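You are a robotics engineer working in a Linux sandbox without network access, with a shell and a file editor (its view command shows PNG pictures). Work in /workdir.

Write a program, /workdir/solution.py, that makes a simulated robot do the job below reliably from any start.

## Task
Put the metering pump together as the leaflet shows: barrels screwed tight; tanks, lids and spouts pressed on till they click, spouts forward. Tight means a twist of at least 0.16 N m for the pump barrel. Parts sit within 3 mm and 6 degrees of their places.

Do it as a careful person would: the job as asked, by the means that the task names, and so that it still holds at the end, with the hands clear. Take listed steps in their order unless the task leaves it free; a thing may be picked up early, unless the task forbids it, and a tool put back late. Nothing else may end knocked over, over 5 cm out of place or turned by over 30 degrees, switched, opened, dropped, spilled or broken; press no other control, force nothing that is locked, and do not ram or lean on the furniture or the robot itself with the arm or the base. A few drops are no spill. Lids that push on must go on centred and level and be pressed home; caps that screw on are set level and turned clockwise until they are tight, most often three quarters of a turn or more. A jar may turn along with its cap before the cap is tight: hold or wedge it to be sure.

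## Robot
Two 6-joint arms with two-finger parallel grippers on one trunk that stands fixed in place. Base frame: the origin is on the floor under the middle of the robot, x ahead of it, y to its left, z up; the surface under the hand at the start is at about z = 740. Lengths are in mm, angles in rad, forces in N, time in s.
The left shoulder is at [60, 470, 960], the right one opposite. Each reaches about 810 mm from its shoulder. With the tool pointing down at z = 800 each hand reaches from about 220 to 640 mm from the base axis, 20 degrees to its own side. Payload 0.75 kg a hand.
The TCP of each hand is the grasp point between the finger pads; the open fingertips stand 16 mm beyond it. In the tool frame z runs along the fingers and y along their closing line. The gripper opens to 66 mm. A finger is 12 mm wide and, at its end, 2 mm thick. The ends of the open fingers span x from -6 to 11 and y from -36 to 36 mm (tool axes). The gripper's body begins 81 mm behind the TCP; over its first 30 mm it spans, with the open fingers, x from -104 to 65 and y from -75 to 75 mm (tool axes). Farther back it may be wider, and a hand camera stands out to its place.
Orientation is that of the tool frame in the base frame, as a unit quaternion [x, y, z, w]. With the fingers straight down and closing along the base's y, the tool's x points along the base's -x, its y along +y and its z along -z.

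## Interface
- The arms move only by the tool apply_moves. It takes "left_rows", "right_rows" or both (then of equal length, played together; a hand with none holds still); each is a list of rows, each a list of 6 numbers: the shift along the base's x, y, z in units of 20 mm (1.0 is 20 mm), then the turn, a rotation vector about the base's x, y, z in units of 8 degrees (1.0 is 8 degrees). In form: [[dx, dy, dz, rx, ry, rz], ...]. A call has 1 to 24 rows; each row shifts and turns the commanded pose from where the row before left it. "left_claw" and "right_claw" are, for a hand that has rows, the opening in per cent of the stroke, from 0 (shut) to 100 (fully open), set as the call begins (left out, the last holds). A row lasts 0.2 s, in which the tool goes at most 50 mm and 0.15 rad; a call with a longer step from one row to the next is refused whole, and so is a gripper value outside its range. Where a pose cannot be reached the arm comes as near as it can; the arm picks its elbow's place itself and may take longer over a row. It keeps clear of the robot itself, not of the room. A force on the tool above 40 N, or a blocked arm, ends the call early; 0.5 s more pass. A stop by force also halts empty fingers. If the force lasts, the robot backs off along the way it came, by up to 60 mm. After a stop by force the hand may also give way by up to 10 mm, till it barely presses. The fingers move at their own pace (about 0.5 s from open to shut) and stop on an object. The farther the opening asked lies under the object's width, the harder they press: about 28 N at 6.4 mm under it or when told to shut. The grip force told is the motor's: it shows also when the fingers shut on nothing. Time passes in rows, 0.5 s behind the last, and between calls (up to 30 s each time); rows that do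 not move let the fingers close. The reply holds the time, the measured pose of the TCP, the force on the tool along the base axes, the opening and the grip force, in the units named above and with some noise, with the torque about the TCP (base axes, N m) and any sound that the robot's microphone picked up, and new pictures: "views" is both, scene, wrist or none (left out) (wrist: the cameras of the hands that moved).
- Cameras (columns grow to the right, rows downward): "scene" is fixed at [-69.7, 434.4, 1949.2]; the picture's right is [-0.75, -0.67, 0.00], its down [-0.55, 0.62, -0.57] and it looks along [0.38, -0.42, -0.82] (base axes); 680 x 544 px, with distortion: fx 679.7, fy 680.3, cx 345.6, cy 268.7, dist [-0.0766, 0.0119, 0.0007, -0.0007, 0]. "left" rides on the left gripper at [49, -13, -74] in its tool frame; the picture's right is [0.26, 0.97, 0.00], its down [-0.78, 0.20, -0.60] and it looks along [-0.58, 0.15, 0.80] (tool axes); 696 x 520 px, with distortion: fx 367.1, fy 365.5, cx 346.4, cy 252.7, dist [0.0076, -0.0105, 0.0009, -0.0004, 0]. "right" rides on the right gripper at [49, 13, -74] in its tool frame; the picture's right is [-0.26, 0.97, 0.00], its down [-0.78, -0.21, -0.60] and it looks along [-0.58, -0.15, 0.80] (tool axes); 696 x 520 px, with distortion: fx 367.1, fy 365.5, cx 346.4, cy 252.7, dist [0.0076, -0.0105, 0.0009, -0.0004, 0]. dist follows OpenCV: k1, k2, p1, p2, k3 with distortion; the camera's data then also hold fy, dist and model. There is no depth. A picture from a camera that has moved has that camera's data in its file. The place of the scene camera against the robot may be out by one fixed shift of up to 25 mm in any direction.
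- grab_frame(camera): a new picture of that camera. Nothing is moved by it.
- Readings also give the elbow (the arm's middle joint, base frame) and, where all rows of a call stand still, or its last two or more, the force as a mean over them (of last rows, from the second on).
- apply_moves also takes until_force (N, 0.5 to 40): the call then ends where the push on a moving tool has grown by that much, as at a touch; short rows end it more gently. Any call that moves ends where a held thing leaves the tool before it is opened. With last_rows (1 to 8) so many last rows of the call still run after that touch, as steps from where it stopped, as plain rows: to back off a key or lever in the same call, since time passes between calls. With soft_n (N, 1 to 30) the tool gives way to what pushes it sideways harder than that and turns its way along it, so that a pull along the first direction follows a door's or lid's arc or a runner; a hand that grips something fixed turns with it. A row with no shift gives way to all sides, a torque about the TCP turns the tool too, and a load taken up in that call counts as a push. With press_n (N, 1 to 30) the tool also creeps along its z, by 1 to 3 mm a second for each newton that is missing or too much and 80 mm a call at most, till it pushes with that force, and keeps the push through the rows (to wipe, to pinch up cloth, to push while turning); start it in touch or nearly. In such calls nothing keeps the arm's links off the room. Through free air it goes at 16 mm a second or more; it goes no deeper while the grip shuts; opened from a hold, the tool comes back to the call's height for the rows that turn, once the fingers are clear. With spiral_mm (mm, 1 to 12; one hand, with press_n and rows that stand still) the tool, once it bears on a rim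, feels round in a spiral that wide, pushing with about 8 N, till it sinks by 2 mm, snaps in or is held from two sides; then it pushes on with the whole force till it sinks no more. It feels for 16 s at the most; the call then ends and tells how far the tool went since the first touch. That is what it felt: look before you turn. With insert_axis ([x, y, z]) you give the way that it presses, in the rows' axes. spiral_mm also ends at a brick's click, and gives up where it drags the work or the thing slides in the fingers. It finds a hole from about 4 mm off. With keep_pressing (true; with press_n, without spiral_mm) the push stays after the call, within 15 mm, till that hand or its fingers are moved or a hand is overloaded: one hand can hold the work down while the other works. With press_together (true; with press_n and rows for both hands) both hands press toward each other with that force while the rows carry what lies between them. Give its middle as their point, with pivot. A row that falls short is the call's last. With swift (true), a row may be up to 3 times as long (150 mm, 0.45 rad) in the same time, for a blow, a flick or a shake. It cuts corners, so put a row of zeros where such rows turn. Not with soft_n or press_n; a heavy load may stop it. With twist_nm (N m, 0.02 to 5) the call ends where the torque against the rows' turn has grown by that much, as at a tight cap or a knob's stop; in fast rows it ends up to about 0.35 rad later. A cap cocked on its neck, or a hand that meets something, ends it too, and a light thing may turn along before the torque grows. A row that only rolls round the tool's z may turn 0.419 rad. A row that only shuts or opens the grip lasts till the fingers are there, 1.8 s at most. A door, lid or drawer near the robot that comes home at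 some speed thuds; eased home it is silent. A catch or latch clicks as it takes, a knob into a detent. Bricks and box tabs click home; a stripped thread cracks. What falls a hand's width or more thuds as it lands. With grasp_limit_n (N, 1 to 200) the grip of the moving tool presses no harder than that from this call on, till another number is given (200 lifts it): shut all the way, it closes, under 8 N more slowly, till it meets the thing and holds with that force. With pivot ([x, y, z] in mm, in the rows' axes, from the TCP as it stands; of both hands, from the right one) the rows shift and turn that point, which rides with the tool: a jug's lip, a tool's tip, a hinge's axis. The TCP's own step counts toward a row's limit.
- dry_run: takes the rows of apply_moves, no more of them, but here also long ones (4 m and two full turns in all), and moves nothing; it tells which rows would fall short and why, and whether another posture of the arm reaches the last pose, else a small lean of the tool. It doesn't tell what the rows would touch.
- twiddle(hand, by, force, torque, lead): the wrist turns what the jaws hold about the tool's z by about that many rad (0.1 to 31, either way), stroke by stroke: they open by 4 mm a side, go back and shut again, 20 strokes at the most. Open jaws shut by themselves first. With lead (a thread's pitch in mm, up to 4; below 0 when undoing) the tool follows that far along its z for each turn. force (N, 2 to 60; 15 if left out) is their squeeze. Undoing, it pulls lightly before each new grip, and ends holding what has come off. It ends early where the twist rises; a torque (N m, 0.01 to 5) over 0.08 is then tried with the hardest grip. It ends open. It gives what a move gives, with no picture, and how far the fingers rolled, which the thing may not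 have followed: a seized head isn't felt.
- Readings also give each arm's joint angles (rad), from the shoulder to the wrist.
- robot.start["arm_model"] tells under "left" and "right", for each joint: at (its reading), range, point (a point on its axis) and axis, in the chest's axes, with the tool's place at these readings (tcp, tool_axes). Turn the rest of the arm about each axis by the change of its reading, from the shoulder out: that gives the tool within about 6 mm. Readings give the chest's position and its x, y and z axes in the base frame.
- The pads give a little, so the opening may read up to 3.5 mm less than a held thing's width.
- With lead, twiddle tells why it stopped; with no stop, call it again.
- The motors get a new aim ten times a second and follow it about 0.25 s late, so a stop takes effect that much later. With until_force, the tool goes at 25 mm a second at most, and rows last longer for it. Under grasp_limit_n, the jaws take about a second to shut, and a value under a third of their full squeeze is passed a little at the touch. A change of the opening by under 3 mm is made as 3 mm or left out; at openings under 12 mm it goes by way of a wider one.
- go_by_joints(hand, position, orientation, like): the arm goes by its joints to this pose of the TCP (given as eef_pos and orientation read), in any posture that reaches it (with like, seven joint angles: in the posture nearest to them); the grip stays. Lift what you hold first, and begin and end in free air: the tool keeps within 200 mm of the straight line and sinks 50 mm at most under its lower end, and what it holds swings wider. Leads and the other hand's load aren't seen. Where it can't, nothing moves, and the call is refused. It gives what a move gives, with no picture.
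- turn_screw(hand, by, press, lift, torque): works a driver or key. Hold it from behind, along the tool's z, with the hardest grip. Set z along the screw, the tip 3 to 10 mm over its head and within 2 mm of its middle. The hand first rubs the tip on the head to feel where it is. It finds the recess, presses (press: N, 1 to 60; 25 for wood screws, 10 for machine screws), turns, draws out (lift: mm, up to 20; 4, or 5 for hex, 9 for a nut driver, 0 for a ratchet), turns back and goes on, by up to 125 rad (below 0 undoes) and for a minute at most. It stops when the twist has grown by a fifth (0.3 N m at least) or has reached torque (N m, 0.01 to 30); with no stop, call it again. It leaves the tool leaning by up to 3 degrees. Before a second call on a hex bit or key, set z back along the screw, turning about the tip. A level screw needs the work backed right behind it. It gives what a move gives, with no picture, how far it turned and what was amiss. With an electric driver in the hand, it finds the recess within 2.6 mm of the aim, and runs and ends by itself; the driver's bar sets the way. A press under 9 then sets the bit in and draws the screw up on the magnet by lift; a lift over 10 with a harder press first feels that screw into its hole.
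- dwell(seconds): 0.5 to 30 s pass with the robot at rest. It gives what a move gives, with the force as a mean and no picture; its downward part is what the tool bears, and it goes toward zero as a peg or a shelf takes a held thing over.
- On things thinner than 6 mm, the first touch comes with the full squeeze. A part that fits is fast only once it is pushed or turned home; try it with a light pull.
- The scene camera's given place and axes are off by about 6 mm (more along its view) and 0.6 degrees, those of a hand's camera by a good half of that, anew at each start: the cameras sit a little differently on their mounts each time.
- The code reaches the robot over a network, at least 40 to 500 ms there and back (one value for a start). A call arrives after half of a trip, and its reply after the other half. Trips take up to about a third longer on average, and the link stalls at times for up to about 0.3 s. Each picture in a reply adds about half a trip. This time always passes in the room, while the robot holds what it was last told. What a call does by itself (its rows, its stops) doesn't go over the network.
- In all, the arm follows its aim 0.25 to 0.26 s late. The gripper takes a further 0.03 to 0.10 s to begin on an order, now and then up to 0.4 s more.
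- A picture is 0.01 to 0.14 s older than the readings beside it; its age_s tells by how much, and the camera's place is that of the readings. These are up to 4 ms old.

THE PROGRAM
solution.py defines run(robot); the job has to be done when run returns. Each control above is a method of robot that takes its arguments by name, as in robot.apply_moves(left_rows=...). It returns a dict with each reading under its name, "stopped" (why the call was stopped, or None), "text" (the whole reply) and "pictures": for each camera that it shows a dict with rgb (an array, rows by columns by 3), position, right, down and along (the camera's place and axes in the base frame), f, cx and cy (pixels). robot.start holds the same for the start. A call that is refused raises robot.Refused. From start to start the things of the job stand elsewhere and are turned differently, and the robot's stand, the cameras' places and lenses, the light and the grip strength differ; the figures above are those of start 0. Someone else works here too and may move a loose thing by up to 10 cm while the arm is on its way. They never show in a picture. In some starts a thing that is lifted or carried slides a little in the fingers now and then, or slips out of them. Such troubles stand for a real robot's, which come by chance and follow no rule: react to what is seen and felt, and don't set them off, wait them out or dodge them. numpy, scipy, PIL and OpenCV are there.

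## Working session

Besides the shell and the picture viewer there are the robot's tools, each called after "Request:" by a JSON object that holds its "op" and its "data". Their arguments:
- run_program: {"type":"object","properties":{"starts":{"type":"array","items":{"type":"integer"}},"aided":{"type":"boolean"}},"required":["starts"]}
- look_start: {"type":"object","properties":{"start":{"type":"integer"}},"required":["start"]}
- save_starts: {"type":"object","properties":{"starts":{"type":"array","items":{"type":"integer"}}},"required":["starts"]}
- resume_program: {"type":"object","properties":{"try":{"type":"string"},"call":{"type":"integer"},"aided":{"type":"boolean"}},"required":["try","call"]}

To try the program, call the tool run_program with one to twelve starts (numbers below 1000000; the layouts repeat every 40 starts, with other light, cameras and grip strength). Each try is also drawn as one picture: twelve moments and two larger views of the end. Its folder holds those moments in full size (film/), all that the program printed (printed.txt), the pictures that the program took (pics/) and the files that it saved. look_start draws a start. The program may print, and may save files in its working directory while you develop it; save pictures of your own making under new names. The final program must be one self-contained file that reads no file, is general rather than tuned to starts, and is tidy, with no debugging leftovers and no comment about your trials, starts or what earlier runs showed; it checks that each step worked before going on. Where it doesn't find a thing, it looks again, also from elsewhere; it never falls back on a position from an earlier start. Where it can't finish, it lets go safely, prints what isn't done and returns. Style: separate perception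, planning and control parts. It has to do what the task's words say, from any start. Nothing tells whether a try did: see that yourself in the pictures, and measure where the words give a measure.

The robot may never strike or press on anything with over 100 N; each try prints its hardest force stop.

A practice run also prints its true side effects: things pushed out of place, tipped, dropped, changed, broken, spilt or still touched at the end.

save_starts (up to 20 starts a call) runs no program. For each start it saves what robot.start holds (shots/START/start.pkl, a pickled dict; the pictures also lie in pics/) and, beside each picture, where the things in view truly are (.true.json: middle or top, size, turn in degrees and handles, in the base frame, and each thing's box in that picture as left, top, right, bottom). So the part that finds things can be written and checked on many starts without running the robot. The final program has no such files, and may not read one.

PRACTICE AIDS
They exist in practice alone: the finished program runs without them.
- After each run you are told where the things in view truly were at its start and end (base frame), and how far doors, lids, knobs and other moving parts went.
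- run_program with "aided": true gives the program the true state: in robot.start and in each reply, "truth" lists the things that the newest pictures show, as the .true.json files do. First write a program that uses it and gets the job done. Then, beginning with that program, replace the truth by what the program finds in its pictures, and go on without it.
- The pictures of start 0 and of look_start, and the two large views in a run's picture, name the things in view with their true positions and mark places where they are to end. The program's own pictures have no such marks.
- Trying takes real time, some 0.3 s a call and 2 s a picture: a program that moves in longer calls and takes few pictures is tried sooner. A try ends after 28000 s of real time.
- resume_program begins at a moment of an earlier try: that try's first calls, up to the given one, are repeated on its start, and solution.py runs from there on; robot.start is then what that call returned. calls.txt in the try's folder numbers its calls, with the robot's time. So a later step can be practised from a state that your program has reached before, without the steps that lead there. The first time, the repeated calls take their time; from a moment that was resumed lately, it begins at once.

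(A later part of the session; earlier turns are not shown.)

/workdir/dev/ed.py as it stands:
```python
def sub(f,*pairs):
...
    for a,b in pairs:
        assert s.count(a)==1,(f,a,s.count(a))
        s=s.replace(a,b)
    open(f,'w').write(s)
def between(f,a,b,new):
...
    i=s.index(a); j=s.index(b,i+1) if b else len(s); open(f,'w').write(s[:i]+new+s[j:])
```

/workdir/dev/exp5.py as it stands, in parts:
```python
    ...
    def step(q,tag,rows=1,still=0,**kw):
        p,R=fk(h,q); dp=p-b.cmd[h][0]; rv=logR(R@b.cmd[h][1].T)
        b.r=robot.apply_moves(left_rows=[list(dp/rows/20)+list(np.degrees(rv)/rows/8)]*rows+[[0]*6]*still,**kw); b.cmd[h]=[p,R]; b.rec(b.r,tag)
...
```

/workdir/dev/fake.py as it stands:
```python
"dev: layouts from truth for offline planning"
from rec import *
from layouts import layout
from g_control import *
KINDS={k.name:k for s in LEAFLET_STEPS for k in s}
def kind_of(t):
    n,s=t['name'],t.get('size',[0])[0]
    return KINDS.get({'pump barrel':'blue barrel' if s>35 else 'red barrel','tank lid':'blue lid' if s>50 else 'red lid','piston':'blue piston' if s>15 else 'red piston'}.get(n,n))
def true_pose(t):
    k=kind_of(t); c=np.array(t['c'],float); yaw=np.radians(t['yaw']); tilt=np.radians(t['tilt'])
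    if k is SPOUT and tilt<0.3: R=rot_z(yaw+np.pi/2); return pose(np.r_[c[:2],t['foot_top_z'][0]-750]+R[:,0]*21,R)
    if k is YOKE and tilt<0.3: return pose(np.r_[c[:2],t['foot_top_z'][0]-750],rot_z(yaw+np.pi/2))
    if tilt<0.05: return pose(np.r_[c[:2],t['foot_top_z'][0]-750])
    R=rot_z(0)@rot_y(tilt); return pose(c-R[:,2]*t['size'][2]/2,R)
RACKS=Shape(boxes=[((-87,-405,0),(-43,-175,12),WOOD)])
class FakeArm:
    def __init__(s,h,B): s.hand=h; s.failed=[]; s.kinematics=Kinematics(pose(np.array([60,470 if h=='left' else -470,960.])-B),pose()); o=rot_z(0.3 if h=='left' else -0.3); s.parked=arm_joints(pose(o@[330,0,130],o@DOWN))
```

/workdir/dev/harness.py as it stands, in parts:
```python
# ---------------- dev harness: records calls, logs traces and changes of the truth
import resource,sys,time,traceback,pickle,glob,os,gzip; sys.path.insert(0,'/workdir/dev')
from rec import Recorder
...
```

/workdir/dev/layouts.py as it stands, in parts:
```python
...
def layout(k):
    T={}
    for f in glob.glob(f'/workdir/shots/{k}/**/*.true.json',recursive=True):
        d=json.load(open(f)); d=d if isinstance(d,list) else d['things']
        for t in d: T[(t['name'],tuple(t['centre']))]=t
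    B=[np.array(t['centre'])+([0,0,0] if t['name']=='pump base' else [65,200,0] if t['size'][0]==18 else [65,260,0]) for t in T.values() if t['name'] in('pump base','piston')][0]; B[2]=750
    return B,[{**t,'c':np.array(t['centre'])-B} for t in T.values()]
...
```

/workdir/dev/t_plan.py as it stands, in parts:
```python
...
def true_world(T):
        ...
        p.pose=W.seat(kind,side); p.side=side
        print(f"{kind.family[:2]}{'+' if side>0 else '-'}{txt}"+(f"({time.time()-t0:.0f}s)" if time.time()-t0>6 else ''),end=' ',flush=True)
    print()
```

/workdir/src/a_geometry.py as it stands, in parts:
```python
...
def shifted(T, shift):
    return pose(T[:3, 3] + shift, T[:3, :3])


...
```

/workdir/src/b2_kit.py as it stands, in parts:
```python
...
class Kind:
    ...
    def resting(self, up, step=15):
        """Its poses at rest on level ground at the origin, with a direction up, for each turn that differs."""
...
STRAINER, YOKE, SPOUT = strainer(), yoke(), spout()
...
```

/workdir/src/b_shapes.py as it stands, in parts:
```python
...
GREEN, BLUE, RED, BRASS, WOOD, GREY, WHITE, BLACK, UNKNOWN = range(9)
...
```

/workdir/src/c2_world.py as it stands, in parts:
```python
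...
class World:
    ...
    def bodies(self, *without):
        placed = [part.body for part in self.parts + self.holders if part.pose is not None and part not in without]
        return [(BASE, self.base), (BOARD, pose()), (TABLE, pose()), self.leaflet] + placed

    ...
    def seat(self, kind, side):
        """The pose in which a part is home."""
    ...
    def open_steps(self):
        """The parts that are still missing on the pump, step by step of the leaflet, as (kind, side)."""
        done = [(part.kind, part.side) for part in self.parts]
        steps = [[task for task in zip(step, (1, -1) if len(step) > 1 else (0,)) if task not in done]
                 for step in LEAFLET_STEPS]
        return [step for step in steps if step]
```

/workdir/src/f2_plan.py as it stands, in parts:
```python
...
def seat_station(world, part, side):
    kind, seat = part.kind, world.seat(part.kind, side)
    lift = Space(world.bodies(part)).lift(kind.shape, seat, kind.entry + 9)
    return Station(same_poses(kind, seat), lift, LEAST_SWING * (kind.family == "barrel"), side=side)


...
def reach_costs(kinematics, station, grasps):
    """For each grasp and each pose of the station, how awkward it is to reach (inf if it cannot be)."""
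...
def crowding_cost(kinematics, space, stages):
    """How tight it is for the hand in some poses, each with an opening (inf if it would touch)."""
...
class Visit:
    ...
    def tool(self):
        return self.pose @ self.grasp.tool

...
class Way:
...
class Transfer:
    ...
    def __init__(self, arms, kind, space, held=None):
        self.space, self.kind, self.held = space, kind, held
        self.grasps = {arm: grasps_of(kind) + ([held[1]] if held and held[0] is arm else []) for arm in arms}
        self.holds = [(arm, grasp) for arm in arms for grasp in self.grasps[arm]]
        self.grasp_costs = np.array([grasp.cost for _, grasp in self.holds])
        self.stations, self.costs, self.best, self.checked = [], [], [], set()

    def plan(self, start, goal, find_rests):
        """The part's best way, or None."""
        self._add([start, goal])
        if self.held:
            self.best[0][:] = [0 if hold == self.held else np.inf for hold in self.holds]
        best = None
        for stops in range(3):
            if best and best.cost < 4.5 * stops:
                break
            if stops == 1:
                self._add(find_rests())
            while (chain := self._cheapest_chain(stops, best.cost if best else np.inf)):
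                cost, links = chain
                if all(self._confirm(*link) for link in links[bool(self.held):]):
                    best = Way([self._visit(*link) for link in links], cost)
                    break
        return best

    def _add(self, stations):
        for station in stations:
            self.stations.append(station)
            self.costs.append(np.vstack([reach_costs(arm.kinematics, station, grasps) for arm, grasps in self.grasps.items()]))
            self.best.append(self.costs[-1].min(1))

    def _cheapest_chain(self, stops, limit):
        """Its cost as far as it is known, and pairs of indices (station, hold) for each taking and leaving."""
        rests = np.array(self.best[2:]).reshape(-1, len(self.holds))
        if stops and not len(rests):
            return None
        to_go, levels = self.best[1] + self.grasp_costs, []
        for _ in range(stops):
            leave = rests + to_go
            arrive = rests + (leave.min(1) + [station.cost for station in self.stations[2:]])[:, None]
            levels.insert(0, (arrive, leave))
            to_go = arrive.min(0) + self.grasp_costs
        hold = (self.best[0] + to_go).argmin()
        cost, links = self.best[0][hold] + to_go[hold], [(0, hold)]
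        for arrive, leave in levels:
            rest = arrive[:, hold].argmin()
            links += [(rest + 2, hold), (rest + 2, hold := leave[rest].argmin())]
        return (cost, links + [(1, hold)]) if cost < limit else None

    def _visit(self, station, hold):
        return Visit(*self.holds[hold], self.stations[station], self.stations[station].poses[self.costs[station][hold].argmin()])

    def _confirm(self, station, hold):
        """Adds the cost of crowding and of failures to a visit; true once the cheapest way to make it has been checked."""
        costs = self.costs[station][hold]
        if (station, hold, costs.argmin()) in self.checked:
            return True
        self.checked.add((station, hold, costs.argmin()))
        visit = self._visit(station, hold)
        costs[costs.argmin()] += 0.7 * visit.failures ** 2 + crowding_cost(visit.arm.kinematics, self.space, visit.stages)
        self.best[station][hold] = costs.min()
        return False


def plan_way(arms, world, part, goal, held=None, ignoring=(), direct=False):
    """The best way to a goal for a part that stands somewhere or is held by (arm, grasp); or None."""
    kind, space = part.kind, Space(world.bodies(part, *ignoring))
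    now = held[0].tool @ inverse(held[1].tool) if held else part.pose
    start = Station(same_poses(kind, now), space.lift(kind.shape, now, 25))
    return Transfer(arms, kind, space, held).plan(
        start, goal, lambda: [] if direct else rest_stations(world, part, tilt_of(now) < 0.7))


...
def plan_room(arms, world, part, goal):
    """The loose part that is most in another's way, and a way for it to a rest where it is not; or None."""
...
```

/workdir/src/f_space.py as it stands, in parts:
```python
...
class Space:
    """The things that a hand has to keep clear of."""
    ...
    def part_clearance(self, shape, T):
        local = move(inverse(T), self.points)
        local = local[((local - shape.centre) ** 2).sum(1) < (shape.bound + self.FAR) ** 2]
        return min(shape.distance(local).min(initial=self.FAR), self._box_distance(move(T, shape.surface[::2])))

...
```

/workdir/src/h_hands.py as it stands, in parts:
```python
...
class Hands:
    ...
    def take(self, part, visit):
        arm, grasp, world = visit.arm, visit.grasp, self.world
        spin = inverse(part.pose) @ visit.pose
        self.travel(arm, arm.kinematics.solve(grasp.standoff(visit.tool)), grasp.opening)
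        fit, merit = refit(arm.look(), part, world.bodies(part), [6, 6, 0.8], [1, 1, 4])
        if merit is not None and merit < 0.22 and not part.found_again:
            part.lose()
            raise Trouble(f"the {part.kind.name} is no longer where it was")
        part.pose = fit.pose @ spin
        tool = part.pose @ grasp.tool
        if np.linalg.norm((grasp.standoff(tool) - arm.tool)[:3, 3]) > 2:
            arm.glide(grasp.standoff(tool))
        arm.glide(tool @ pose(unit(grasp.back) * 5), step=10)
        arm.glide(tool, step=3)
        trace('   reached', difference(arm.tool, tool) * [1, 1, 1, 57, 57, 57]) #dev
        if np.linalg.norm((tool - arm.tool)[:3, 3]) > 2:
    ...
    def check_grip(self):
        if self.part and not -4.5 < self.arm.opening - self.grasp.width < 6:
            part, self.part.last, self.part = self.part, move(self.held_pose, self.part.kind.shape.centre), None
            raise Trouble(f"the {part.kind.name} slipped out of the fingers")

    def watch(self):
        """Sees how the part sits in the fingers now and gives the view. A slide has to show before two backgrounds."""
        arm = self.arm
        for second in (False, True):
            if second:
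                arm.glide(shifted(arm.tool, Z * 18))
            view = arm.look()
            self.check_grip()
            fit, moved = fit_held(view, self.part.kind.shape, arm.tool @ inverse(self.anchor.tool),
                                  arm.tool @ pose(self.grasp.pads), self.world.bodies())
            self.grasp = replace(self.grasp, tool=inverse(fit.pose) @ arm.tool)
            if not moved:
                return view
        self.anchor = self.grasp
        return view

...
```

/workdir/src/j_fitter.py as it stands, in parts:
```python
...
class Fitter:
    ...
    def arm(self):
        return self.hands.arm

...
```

```bash
cd /workdir/dev && cat > /tmp/e.py <<'E'
import sys; sys.path.insert(0,'/workdir/dev')
from ed import *
between('f2_plan','    def plan(self, start','    def _add(self','''    def plan(self, start, goal, find_rests):
        """The part's best way, or None. The longer it searches, the more a better way has to gain."""
        self._add([start, goal])
        if self.held:
            self.best[0] = [0 if hold == self.held else np.inf for hold in self.holds]
        best = Way([], np.inf)
        for stops in range(3):
            if best.cost < 4.5 * stops:
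                break
            if stops == 1:
                self._add(find_rests())
            gain = 0.0
            while (chain := self._cheapest_chain(stops, best.cost - gain)):
                cost, links = chain
                cost += sum(self._confirm(*link) for link in links[bool(self.held):])
                if cost < best.cost:
                    best = Way([self._visit(*link) for link in links], cost)
                gain += 0.004
        return best if best.visits else None

''')
between('f2_plan','    def _add(self','    def _cheapest_chain(','''    def _add(self, stations):
        costs = [np.vstack([reach_costs(arm.kinematics, station, grasps) for arm, grasps in self.grasps.items()])
                 for station in stations]
        self.stations += stations
        self.costs += costs
        self.best = np.vstack([self.best] + [cost.min(1) for cost in costs])

''')
between('f2_plan','    def _confirm(self','def plan_way(','''    def _confirm(self, station, hold):
        """Adds crowding and failures to the cheapest ways to make a visit; gives how much its cost has risen."""
        costs, before = self.costs[station][hold], self.best[station, hold]
        while (key := (station, hold, costs.argmin())) not in self.checked and np.isfinite(costs.min()):
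            self.checked.add(key)
            visit = self._visit(station, hold)
            costs[key[2]] += 0.7 * visit.failures ** 2 + crowding_cost(visit.arm.kinematics, self.space, visit.stages)
        self.best[station, hold] = costs.min()
        return costs.min() - before if np.isfinite(before) else np.inf


''')
sub('f2_plan',('self.stations, self.costs, self.best, self.checked = [], [], [], set()','self.stations, self.costs, self.best, self.checked = [], [], np.zeros((0, len(self.holds))), set()'),
 ('rests = np.array(self.best[2:]).reshape(-1, len(self.holds))','rests = self.best[2:]'))
E
python /tmp/e.py; (OMP_NUM_THREADS=1 timeout 550 python -u t_plan.py $(seq 0 2 38) > /tmp/p0.txt 2>&1 & OMP_NUM_THREADS=1 timeout 550 python -u t_plan.py $(seq 1 2 39) > /tmp/p1.txt 2>&1; wait); cat /tmp/p0.txt /tmp/p1.txt | sed -E 's/^(== [0-9]+ \[[^]]*\]).*(yo.*)$/\1 \2/' | cut -c1-200; echo; grep -h -o -E "[a-z]{2}[+-][^ ]*(FAIL|!)[^ ]*" /tmp/p0.txt /tmp/p1.txt | tr '\n' ' '
```

```text
== 0 [ 435 -100] yo-l35 sp-l42a-15 sp+l15a180>r35a-15 
== 2 [435  50] yo-l-0 sp-l-30a180 sp+l-15a-0=6>l35a-15(7s) 
== 4 [435 100] yo-l-0 sp-l-30a180 sp+l35a-15=6 
== 6 [485 -50] yo-l35 sp-l35a-11 sp+l-0a180>l35a-15 
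== 8 [585 -50] yo-l50 sp-l50a-15=5(7s) sp+l50a165=9>l35a-15 
== 10 [ 435 -100] yo-l35 sp-l42a-15 sp+l35a-11 
== 12 [435  50] yo-l-0 sp-l35a-6 sp+l35a-11=5 
== 14 [485 -50] yo-l35 sp-l35a-15 sp+l35a-11 
== 16 [435 100] yo-l-0 sp-l35a6 sp+l-15a-0=6>l35a-11(7s) 
== 18 [ 435 -100] yo-l35 sp-l-0a180>r35a-6(13s) sp+l-15a-0>l35a-15(6s) 
== 20 [485 -50] yo-l35 sp-l-0a180>r35a-0(11s) sp+l-15a-0=6>l35a-15(6s) 
== 22 [535 -50] yo-l50 sp-l35a-15 sp+l35a-15 
== 24 [385 150] yo-l-0 sp-l35a11 sp+l-0a180=6>l35a-11(8s) 
== 26 [435 100] yo-l-0 sp-l-30a180 sp+l35a-15 
== 28 [435 100] yo-l-0 sp-l35a-0 sp+l-15a-0=6>l35a-11(8s) 
== 30 [485  50] yo-l15 sp-l15a180>l35a-6(14s) sp+l-15a-0=6>l35a-15(7s) 
== 32 [435 100] yo-l-0 sp-l35a6 sp+l-15a-6=6>l35a-11(7s) 
== 34 [435 -50] yo-l25 sp-l35a-0 sp+l35a-15 
== 36 [485 -50] yo-l35 sp-l35a-6 sp+l25a180=5>l35a-15 
== 38 [ 435 -100] yo-l35 sp-l-0a-165>r35a-6(12s) sp+l-0a180>r35a-15 
== 1 [ 435 -100] yo-l35 sp-l-0a180>r35a-0(12s) sp+l35a-15 
== 3 [485  50] yo-l15 sp-l15a180>l35a-6(13s) sp+l-15a11=6>l35a-15(6s) 
== 5 [385 150] yo-l-0 sp-l35a11 sp+l35a-15=5 
== 7 [485   0] yo-l25 sp-l35a6 sp+l35a-15 
== 9 [535 -50] yo-l42 sp-l35a-15 sp+l-15a6>l35a-15 
== 11 [ 435 -100] yo-l35 sp-r35a-0 sp+l-0a180>r35a-15 
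== 13 [435   0] yo-l15 sp-l35a-11 sp+l35a-15 
== 15 [435 -50] yo-l25 sp-l35a6 sp+l35a-15 
== 17 [ 385 -150] yo-l42 sp-r50a-11 sp+l35a-15 
== 19 [435 100] yo-l-0 sp-l35a11 sp+l-0a180=6>l35a-11(7s) 
== 21 [485   0] yo-l25 sp-l35a11 sp+l15a180=5>l35a-15(6s) 
== 23 [485  50] yo-l15 sp-l35a-0 sp+l15a180=5>l35a-15 
== 25 [ 435 -100] yo-l35 sp-l-0a180>r35a-6(13s) sp+l-15a-6>l35a-15(6s) 
== 27 [435 100] yo-l-0 sp-l35a-6(6s) sp+l15a-150=8>l35a-15(7s) 
== 29 [485 -50] yo-l25 sp-l35a-11 sp+l15a165=5>l35a-15 
== 31 [485  50] yo-l15 sp-l-0a180>l35a-6(12s) sp+l35a-15=5 
== 33 [485   0] yo-l25 sp-l35a6 sp+l-15a-0=5>l35a-15(7s) 
== 35 [435 100] yo-l-0 sp-l35a-0(6s) sp+l35a-11 
== 37 [435 100] yo-l-0 sp-l-0a180>l35a6(15s) sp+l-15a-0=6>l35a-11(7s) 
== 39 [ 435 -100] yo-l42 sp-l42a-15 sp+l-15a-0>l35a-15(6s) 
```

```bash
cd /workdir/dev && cat > t_drop.py <<'E'
"random dropped poses: can they be planned?"
from t_plan import *
rng=np.random.default_rng(int(sys.argv[1])); names=sys.argv[2].split(',')
for rep in range(int(sys.argv[3])):
  for name in names:
    k=int(rng.integers(40)); B,T=layout(k); arms=[FakeArm(h,B) for h in('left','right')]; W=true_world(T); kind=KINDS[name.replace('_',' ')]
    while True:
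        steps=W.open_steps(); step=sorted(steps[0],key=lambda t:t[1]*(1 if t[0] is SPOUT or B[1]>=0 else -1)); kd,side=step[0]
        p=[p for p in W.parts if p.kind is kd and not p.mounted][0]
        if kd is kind and not(len(step)>1 and step[1][0] is kind and rng.random()<0.5): break
        p.pose=W.seat(kd,side); p.side=side
    p.pose=None; sp=Space(W.bodies()[:1]+W.bodies()[3:]); up=kind.ups[rng.integers(1,len(kind.ups))]
    while True:
        R=kind.resting(up); xy=np.array([rng.uniform(-125,190),rng.uniform(100,380)*(1 if kind in(SPOUT,YOKE) or kind.colour==BLUE else -1)]); P=shifted(R[rng.integers(len(R))],[*xy,0])
        if sp.part_clearance(kind.shape,P)>3: break
    p.pose=P; t0=time.time(); seat=seat_station(W,p,side); way=plan_way(arms,W,p,seat); room=None
    if not way: room=plan_room(arms,W,p,seat)
    print(name,side,k,B[:2].astype(int),up,xy.astype(int),'>'.join(f"{a.arm.hand[0]}{np.degrees(np.arctan2(-a.grasp.tool[2,0],-a.grasp.tool[2,2])):.0f}" for a in way.visits[::2])+f' {way.cost:.0f}' if way else 'room' if room else 'FAIL',f'{time.time()-t0:.0f}s',flush=True)
E
(OMP_NUM_THREADS=1 timeout 500 python -u t_drop.py 1 spout,yoke 10 > /tmp/p0.txt 2>&1 & OMP_NUM_THREADS=1 timeout 500 python -u t_drop.py 2 blue_barrel,strainer,resin_tank,hardener_tank,blue_lid,red_lid,blue_piston,red_piston 5 > /tmp/p1.txt 2>&1; wait); sort /tmp/p0.txt /tmp/p1.txt
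```

```text
blue_barrel 1 2 [435  50] [-0. -0. -1.] [ 15 189] l140>l50 14 3s
blue_barrel 1 21 [485   0] [-0. -0. -1.] [ 93 349] l140>l50 16 3s
blue_barrel 1 25 [ 435 -100] [1. 0. 0.] [ 39 160] room 7s
blue_barrel 1 33 [485   0] [1. 0. 0.] [-30 327] l70 7 3s
blue_barrel 1 4 [435 100] [1. 0. 0.] [ 70 207] l70>l50 9 4s
blue_lid 1 10 [ 435 -100] [1. 0. 0.] [162 306] l100 6 1s
blue_lid 1 17 [ 385 -150] [-0. -0. -1.] [-104  151] FAIL 2s
blue_lid 1 22 [535 -50] [1. 0. 0.] [-33 129] l70 4 0s
blue_lid 1 24 [385 150] [-0. -0. -1.] [170 310] FAIL 3s
blue_lid 1 37 [435 100] [1. 0. 0.] [ -1 152] l-60 4 0s
blue_piston 1 21 [485   0] [1. 0. 0.] [167 319] FAIL 3s
blue_piston 1 27 [435 100] [1. 0. 0.] [-39 300] FAIL 4s
blue_piston 1 31 [485  50] [1. 0. 0.] [ 93 130] FAIL 3s
blue_piston 1 37 [435 100] [1. 0. 0.] [125 114] FAIL 4s
blue_piston 1 8 [585 -50] [1. 0. 0.] [-43 230] FAIL 3s
hardener_tank -1 0 [ 435 -100] [-0. -0. -1.] [ 177 -116] r-120>r45 12 2s
hardener_tank -1 10 [ 435 -100] [1. 0. 0.] [  11 -287] r60 4 0s
hardener_tank -1 15 [435 -50] [1. 0. 0.] [  16 -236] r70 3 0s
hardener_tank -1 28 [435 100] [-0. -0. -1.] [  38 -289] r-120>r50 12 2s
hardener_tank -1 35 [435 100] [-0. -0. -1.] [  99 -153] r-130>r50 13 2s
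red_lid -1 13 [435   0] [1. 0. 0.] [  35 -349] r-70 4 0s
red_lid -1 17 [ 385 -150] [-0. -0. -1.] [ 178 -103] FAIL 2s
red_lid -1 20 [485 -50] [1. 0. 0.] [  69 -241] r80 4 0s
red_lid -1 23 [485  50] [1. 0. 0.] [ 160 -287] r100 6 1s
red_lid -1 8 [585 -50] [1. 0. 0.] [  85 -352] r90 6 1s
red_piston -1 19 [435 100] [1. 0. 0.] [  89 -337] FAIL 3s
red_piston -1 3 [485  50] [1. 0. 0.] [ 135 -130] FAIL 3s
red_piston -1 30 [485  50] [1. 0. 0.] [  68 -124] FAIL 3s
red_piston -1 32 [435 100] [1. 0. 0.] [  23 -264] FAIL 3s
red_piston -1 9 [535 -50] [1. 0. 0.] [  95 -179] FAIL 3s
resin_tank 1 15 [435 -50] [-0. -0. -1.] [-78 158] l130>l50 12 2s
resin_tank 1 29 [485 -50] [-0. -0. -1.] [ 82 257] l-120>l45 12 2s
resin_tank 1 32 [435 100] [1. 0. 0.] [179 112] l100 7 2s
resin_tank 1 35 [435 100] [1. 0. 0.] [-118  333] l80 4 0s
resin_tank 1 38 [ 435 -100] [-0. -0. -1.] [107 372] l130>l50 12 1s
spout -1 1 [ 435 -100] [0. 1. 0.] [  8 265] l50>r35 11 5s
spout -1 10 [ 435 -100] [-0. -1. -0.] [-36 160] FAIL 8s
spout -1 12 [435  50] [-0. -1. -0.] [ 74 206] l50>l35 12 5s
spout -1 14 [485 -50] [0. 1. 0.] [143 266] l-45>l35 12 5s
spout -1 18 [ 435 -100] [-0. -1. -0.] [  8 331] room 12s
spout -1 18 [ 435 -100] [-0. -1. -0.] [136 117] l50>l42 12 5s
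spout -1 19 [435 100] [0. 1. 0.] [146 345] l75>l50>r35 19 12s
spout 1 11 [ 435 -100] [-0. -1. -0.] [-74 371] l50>l35 11 5s
spout 1 18 [ 435 -100] [-0. -1. -0.] [-60 173] l50>l35 10 5s
spout 1 39 [ 435 -100] [-0. -1. -0.] [133 291] FAIL 8s
strainer -1 10 [ 435 -100] [1. 0. 0.] [  96 -227] r55 4 1s
strainer -1 3 [485  50] [-0. -0. -1.] [ -65 -115] r-120>r90>r55 34 11s
strainer -1 39 [ 435 -100] [-0. -0. -1.] [  -9 -246] r-130>r45 18 9s
strainer 1 17 [ 385 -150] [-0. -0. -1.] [  47 -321] r-130>r55 19 8s
strainer 1 28 [435 100] [1. 0. 0.] [  -1 -259] r80>r50>l-0 15 10s
yoke 0 0 [ 435 -100] [-0. -0. -1.] [ 80 220] FAIL 7s
yoke 0 0 [ 435 -100] [-0. -0. -1.] [177 302] FAIL 7s
yoke 0 0 [ 435 -100] [1. 0. 0.] [164 331] l60 4 0s
yoke 0 10 [ 435 -100] [1. 0. 0.] [ 35 243] l75 5 4s
yoke 0 10 [ 435 -100] [1. 0. 0.] [ 44 192] l60 4 1s
yoke 0 18 [ 435 -100] [-0. -0. -1.] [-122  280] FAIL 8s
yoke 0 20 [485 -50] [1. 0. 0.] [ 41 228] l60 3 0s
yoke 0 25 [ 435 -100] [-0. -0. -1.] [178 142] FAIL 7s
yoke 0 30 [485  50] [-0. -0. -1.] [-73 205] FAIL 8s
yoke 0 31 [485  50] [-0. -0. -1.] [127 153] FAIL 7s
```

```bash
cd /workdir/runs && for d in 01[5-9]* 02[0-3]*; do [ -f $d/log.txt ] && echo "$d: $(grep -c '=====' $d/log.txt) picks; $(grep TROUBLE $d/log.txt | grep -E 'slipped|slid|no longer' | sed -E 's/TROUBLE the //; s/ in the fingers//; s/ out of the fingers/!!/; s/is no longer where it was/moved/' | head -7 | tr '\n' ';')"; done
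```

```text
015_start15: 0 picks; 
015_start20: 0 picks; 
016_start15: 1 picks; [107] blue barrel has slid;[114] blue barrel has slid;
016_start20: 30 picks; [389] resin tank moved;[401] resin tank moved;[413] resin tank moved;[425] resin tank moved;[437] resin tank moved;[449] resin tank moved;[461] resin tank moved;
023_start0: 14 picks; [316] strainer has slid;[320] strainer has slid;
023_start13: 15 picks; 
023_start15: 13 picks; [769] spout has slid;
023_start17: 25 picks; [68] blue barrel slipped!!;
023_start2: 14 picks; [782] spout has slid;[818] spout has slid;
023_start20: 13 picks; [694] spout has slid;
023_start4: 15 picks; 
023_start9: 14 picks; 
```

```bash
cd /workdir; ls; ls src dev; wc -l src/*.py; cat dev/resume.txt 2>/dev/null; ls runs | tail -20
```

```text
dev
pics
runs
shots
solution.py
src
start0
dev:
__pycache__
an1.py
an10.py
an11.py
an12.py
an13.py
an14.py
an15.py
an16.py
an2.py
an3.py
an4.py
an5.py
an6.py
an7.py
an8.py
arm1.py
ba0.py
base1.py
base2.py
base3.py
build.py
cal.py
crop1.py
crop2.py
crop3.py
dims.py
ed.py
exp1.py
exp10.py
exp11.py
exp12.py
exp13.py
exp14.py
exp2.py
exp3.py
exp4.py
exp5.py
exp6.py
exp7.py
exp8.py
exp9.py
fake.py
fingfit.py
harness.py
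hull1.py
kin0.py
layouts.py
mont.py
parts1.py
parts2.py
parts3.py
parts4.py
parts5.py
pic.py
plot.py
rec.py
replay.py
resume.txt
servo.py
t_base.py
t_drop.py
t_find.py
t_fing.py
t_hold.py
t_p3.py
t_plan.py
t_plan2.py
util.py
views1.py

src:
__pycache__
a_geometry.py
b2_kit.py
b_shapes.py
c2_world.py
c_vision.py
d2_tracking.py
d_finding.py
e_kinematics.py
f2_plan.py
f_space.py
g_control.py
h_hands.py
i_lookout.py
j_fitter.py
k_job.py
   105 src/a_geometry.py
   105 src/b2_kit.py
   107 src/b_shapes.py
    80 src/c2_world.py
   265 src/c_vision.py
    77 src/d2_tracking.py
   199 src/d_finding.py
   102 src/e_kinematics.py
   275 src/f2_plan.py
   176 src/f_space.py
   156 src/g_control.py
   143 src/h_hands.py
   150 src/i_lookout.py
   267 src/j_fitter.py
   118 src/k_job.py
  2325 total
/workdir/runs/023_start15/state_807.pkl
019_start20
020_start15
020_start20
021_start20
022_start15
022_start20
022_start3
022_start4
022_start5
023_start0
023_start13
023_start15
023_start17
023_start2
023_start20
023_start4
023_start9
024_start15
025_start15
026_start15
```

```bash
cd /workdir; cat dev/build.py; cat dev/harness.py; cat dev/ed.py
```

```text
"build.py [dev] -> /workdir/solution.py"
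import sys,re,glob
order='a_geometry b_shapes b2_kit c_vision c2_world d_finding d2_tracking e_kinematics f_space f2_plan g_control h_hands i_lookout j_fitter k_job'.split()
dev='dev' in sys.argv; out=[]
for n in order:
    L=open(f'/workdir/src/{n}.py').read().split('\n')
    L=[l for l in L if not re.match(r'from \w+ import \*',l) and (dev or not l.rstrip().endswith('#dev'))]
    out.append('\n'.join(L).strip('\n'))
s=out[0]
for part in out[1:]: s+=('\n\n\n' if part.startswith(('#','def','class','@')) or True else '\n\n')+part
if dev: s+='\n\n'+open('/workdir/dev/harness.py').read()
open(sys.argv[-1] if sys.argv[-1].endswith('.py') and len(sys.argv)>1 else '/workdir/solution.py','w').write(s+'\n')
# ---------------- dev harness: records calls, logs traces and changes of the truth
import resource,sys,time,traceback,pickle,glob,os,gzip; sys.path.insert(0,'/workdir/dev')
from rec import Recorder
_run=run
def _shared(robot):
    d={k:v for k,v in globals().items() if isinstance(v,(Kind,Shape)) or isinstance(v,type) and v.__module__==Job.__module__}
    for kind in [k for s in LEAFLET_STEPS for k in s]+[RACK,PEG]: d['k:'+kind.name]=kind; d['s:'+kind.name]=kind.shape
    d['robot']=robot; return d
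def _save(job,robot,path):
    ids={id(v):k for k,v in _shared(robot).items()}
    class P(pickle.Pickler):
        def persistent_id(s,o): return ids.get(id(o))
    with gzip.open(path,'wb',1) as f: P(f).dump(job)
def _load(robot,path):
    d=_shared(robot)
    class U(pickle.Unpickler):
        def persistent_load(s,k): return d[k]
    return U(gzip.open(path,'rb')).load()
def run(robot):
    robot=Recorder(robot); log=open('log.txt','w'); t0=time.time()
    def out(*a):
        if a[0]=='job': robot.job=a[1]; return
        if a[0]=='leg': _save(robot.job,robot,f'state_{robot.n-1}.pkl'); return
        print(f'[{robot.n-1}]',*a,file=log,flush=True)
        if a[0] in('=====','TROUBLE'): print(f'      t={robot.t:.0f} real={time.time()-t0:.0f} cpu={time.process_time():.0f}',file=log,flush=True)
    TRACE.append(lambda *a: a[0] in('     try','   ranked') or out(*a)); robot.log=out
    try:
        if robot.start['t']>1:
            path=open('/workdir/dev/resume.txt').read().strip(); job=robot.job=_load(robot,path); robot.n=int(path.split('_')[-1][:-4])+1
            robot.B=np.array(pickle.load(open(os.path.dirname(path)+'/B.pkl','rb'))); pickle.dump(robot.B,open('B.pkl','wb'))
            Lookout.survey=lambda s: None
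            if os.path.exists('/workdir/dev/exp.py'): exec(open('/workdir/dev/exp.py').read(),{**globals(),'job':job,'robot':robot,'out':out}); return
            try: job.assemble()
            except Trouble as trouble: print('Giving up',trouble)
            job.finish()
        else: _run(robot)
    except Exception: out(traceback.format_exc()); print('EXCEPTION')
    out(f'END t={robot.t:.0f} real={time.time()-t0:.0f} cpu={time.process_time():.0f} rss={resource.getrusage(resource.RUSAGE_SELF).ru_maxrss//1024}')
def sub(f,*pairs):
    f='/workdir/src/'+f.removesuffix('.py')+'.py'; s=open(f).read()
    for a,b in pairs:
        assert s.count(a)==1,(f,a,s.count(a))
        s=s.replace(a,b)
    open(f,'w').write(s)
def between(f,a,b,new):
    f='/workdir/src/'+f.removesuffix('.py')+'.py'; s=open(f).read(); assert s.count(a)==1,(a,s.count(a))
    i=s.index(a); j=s.index(b,i+1) if b else len(s); open(f,'w').write(s[:i]+new+s[j:])
```

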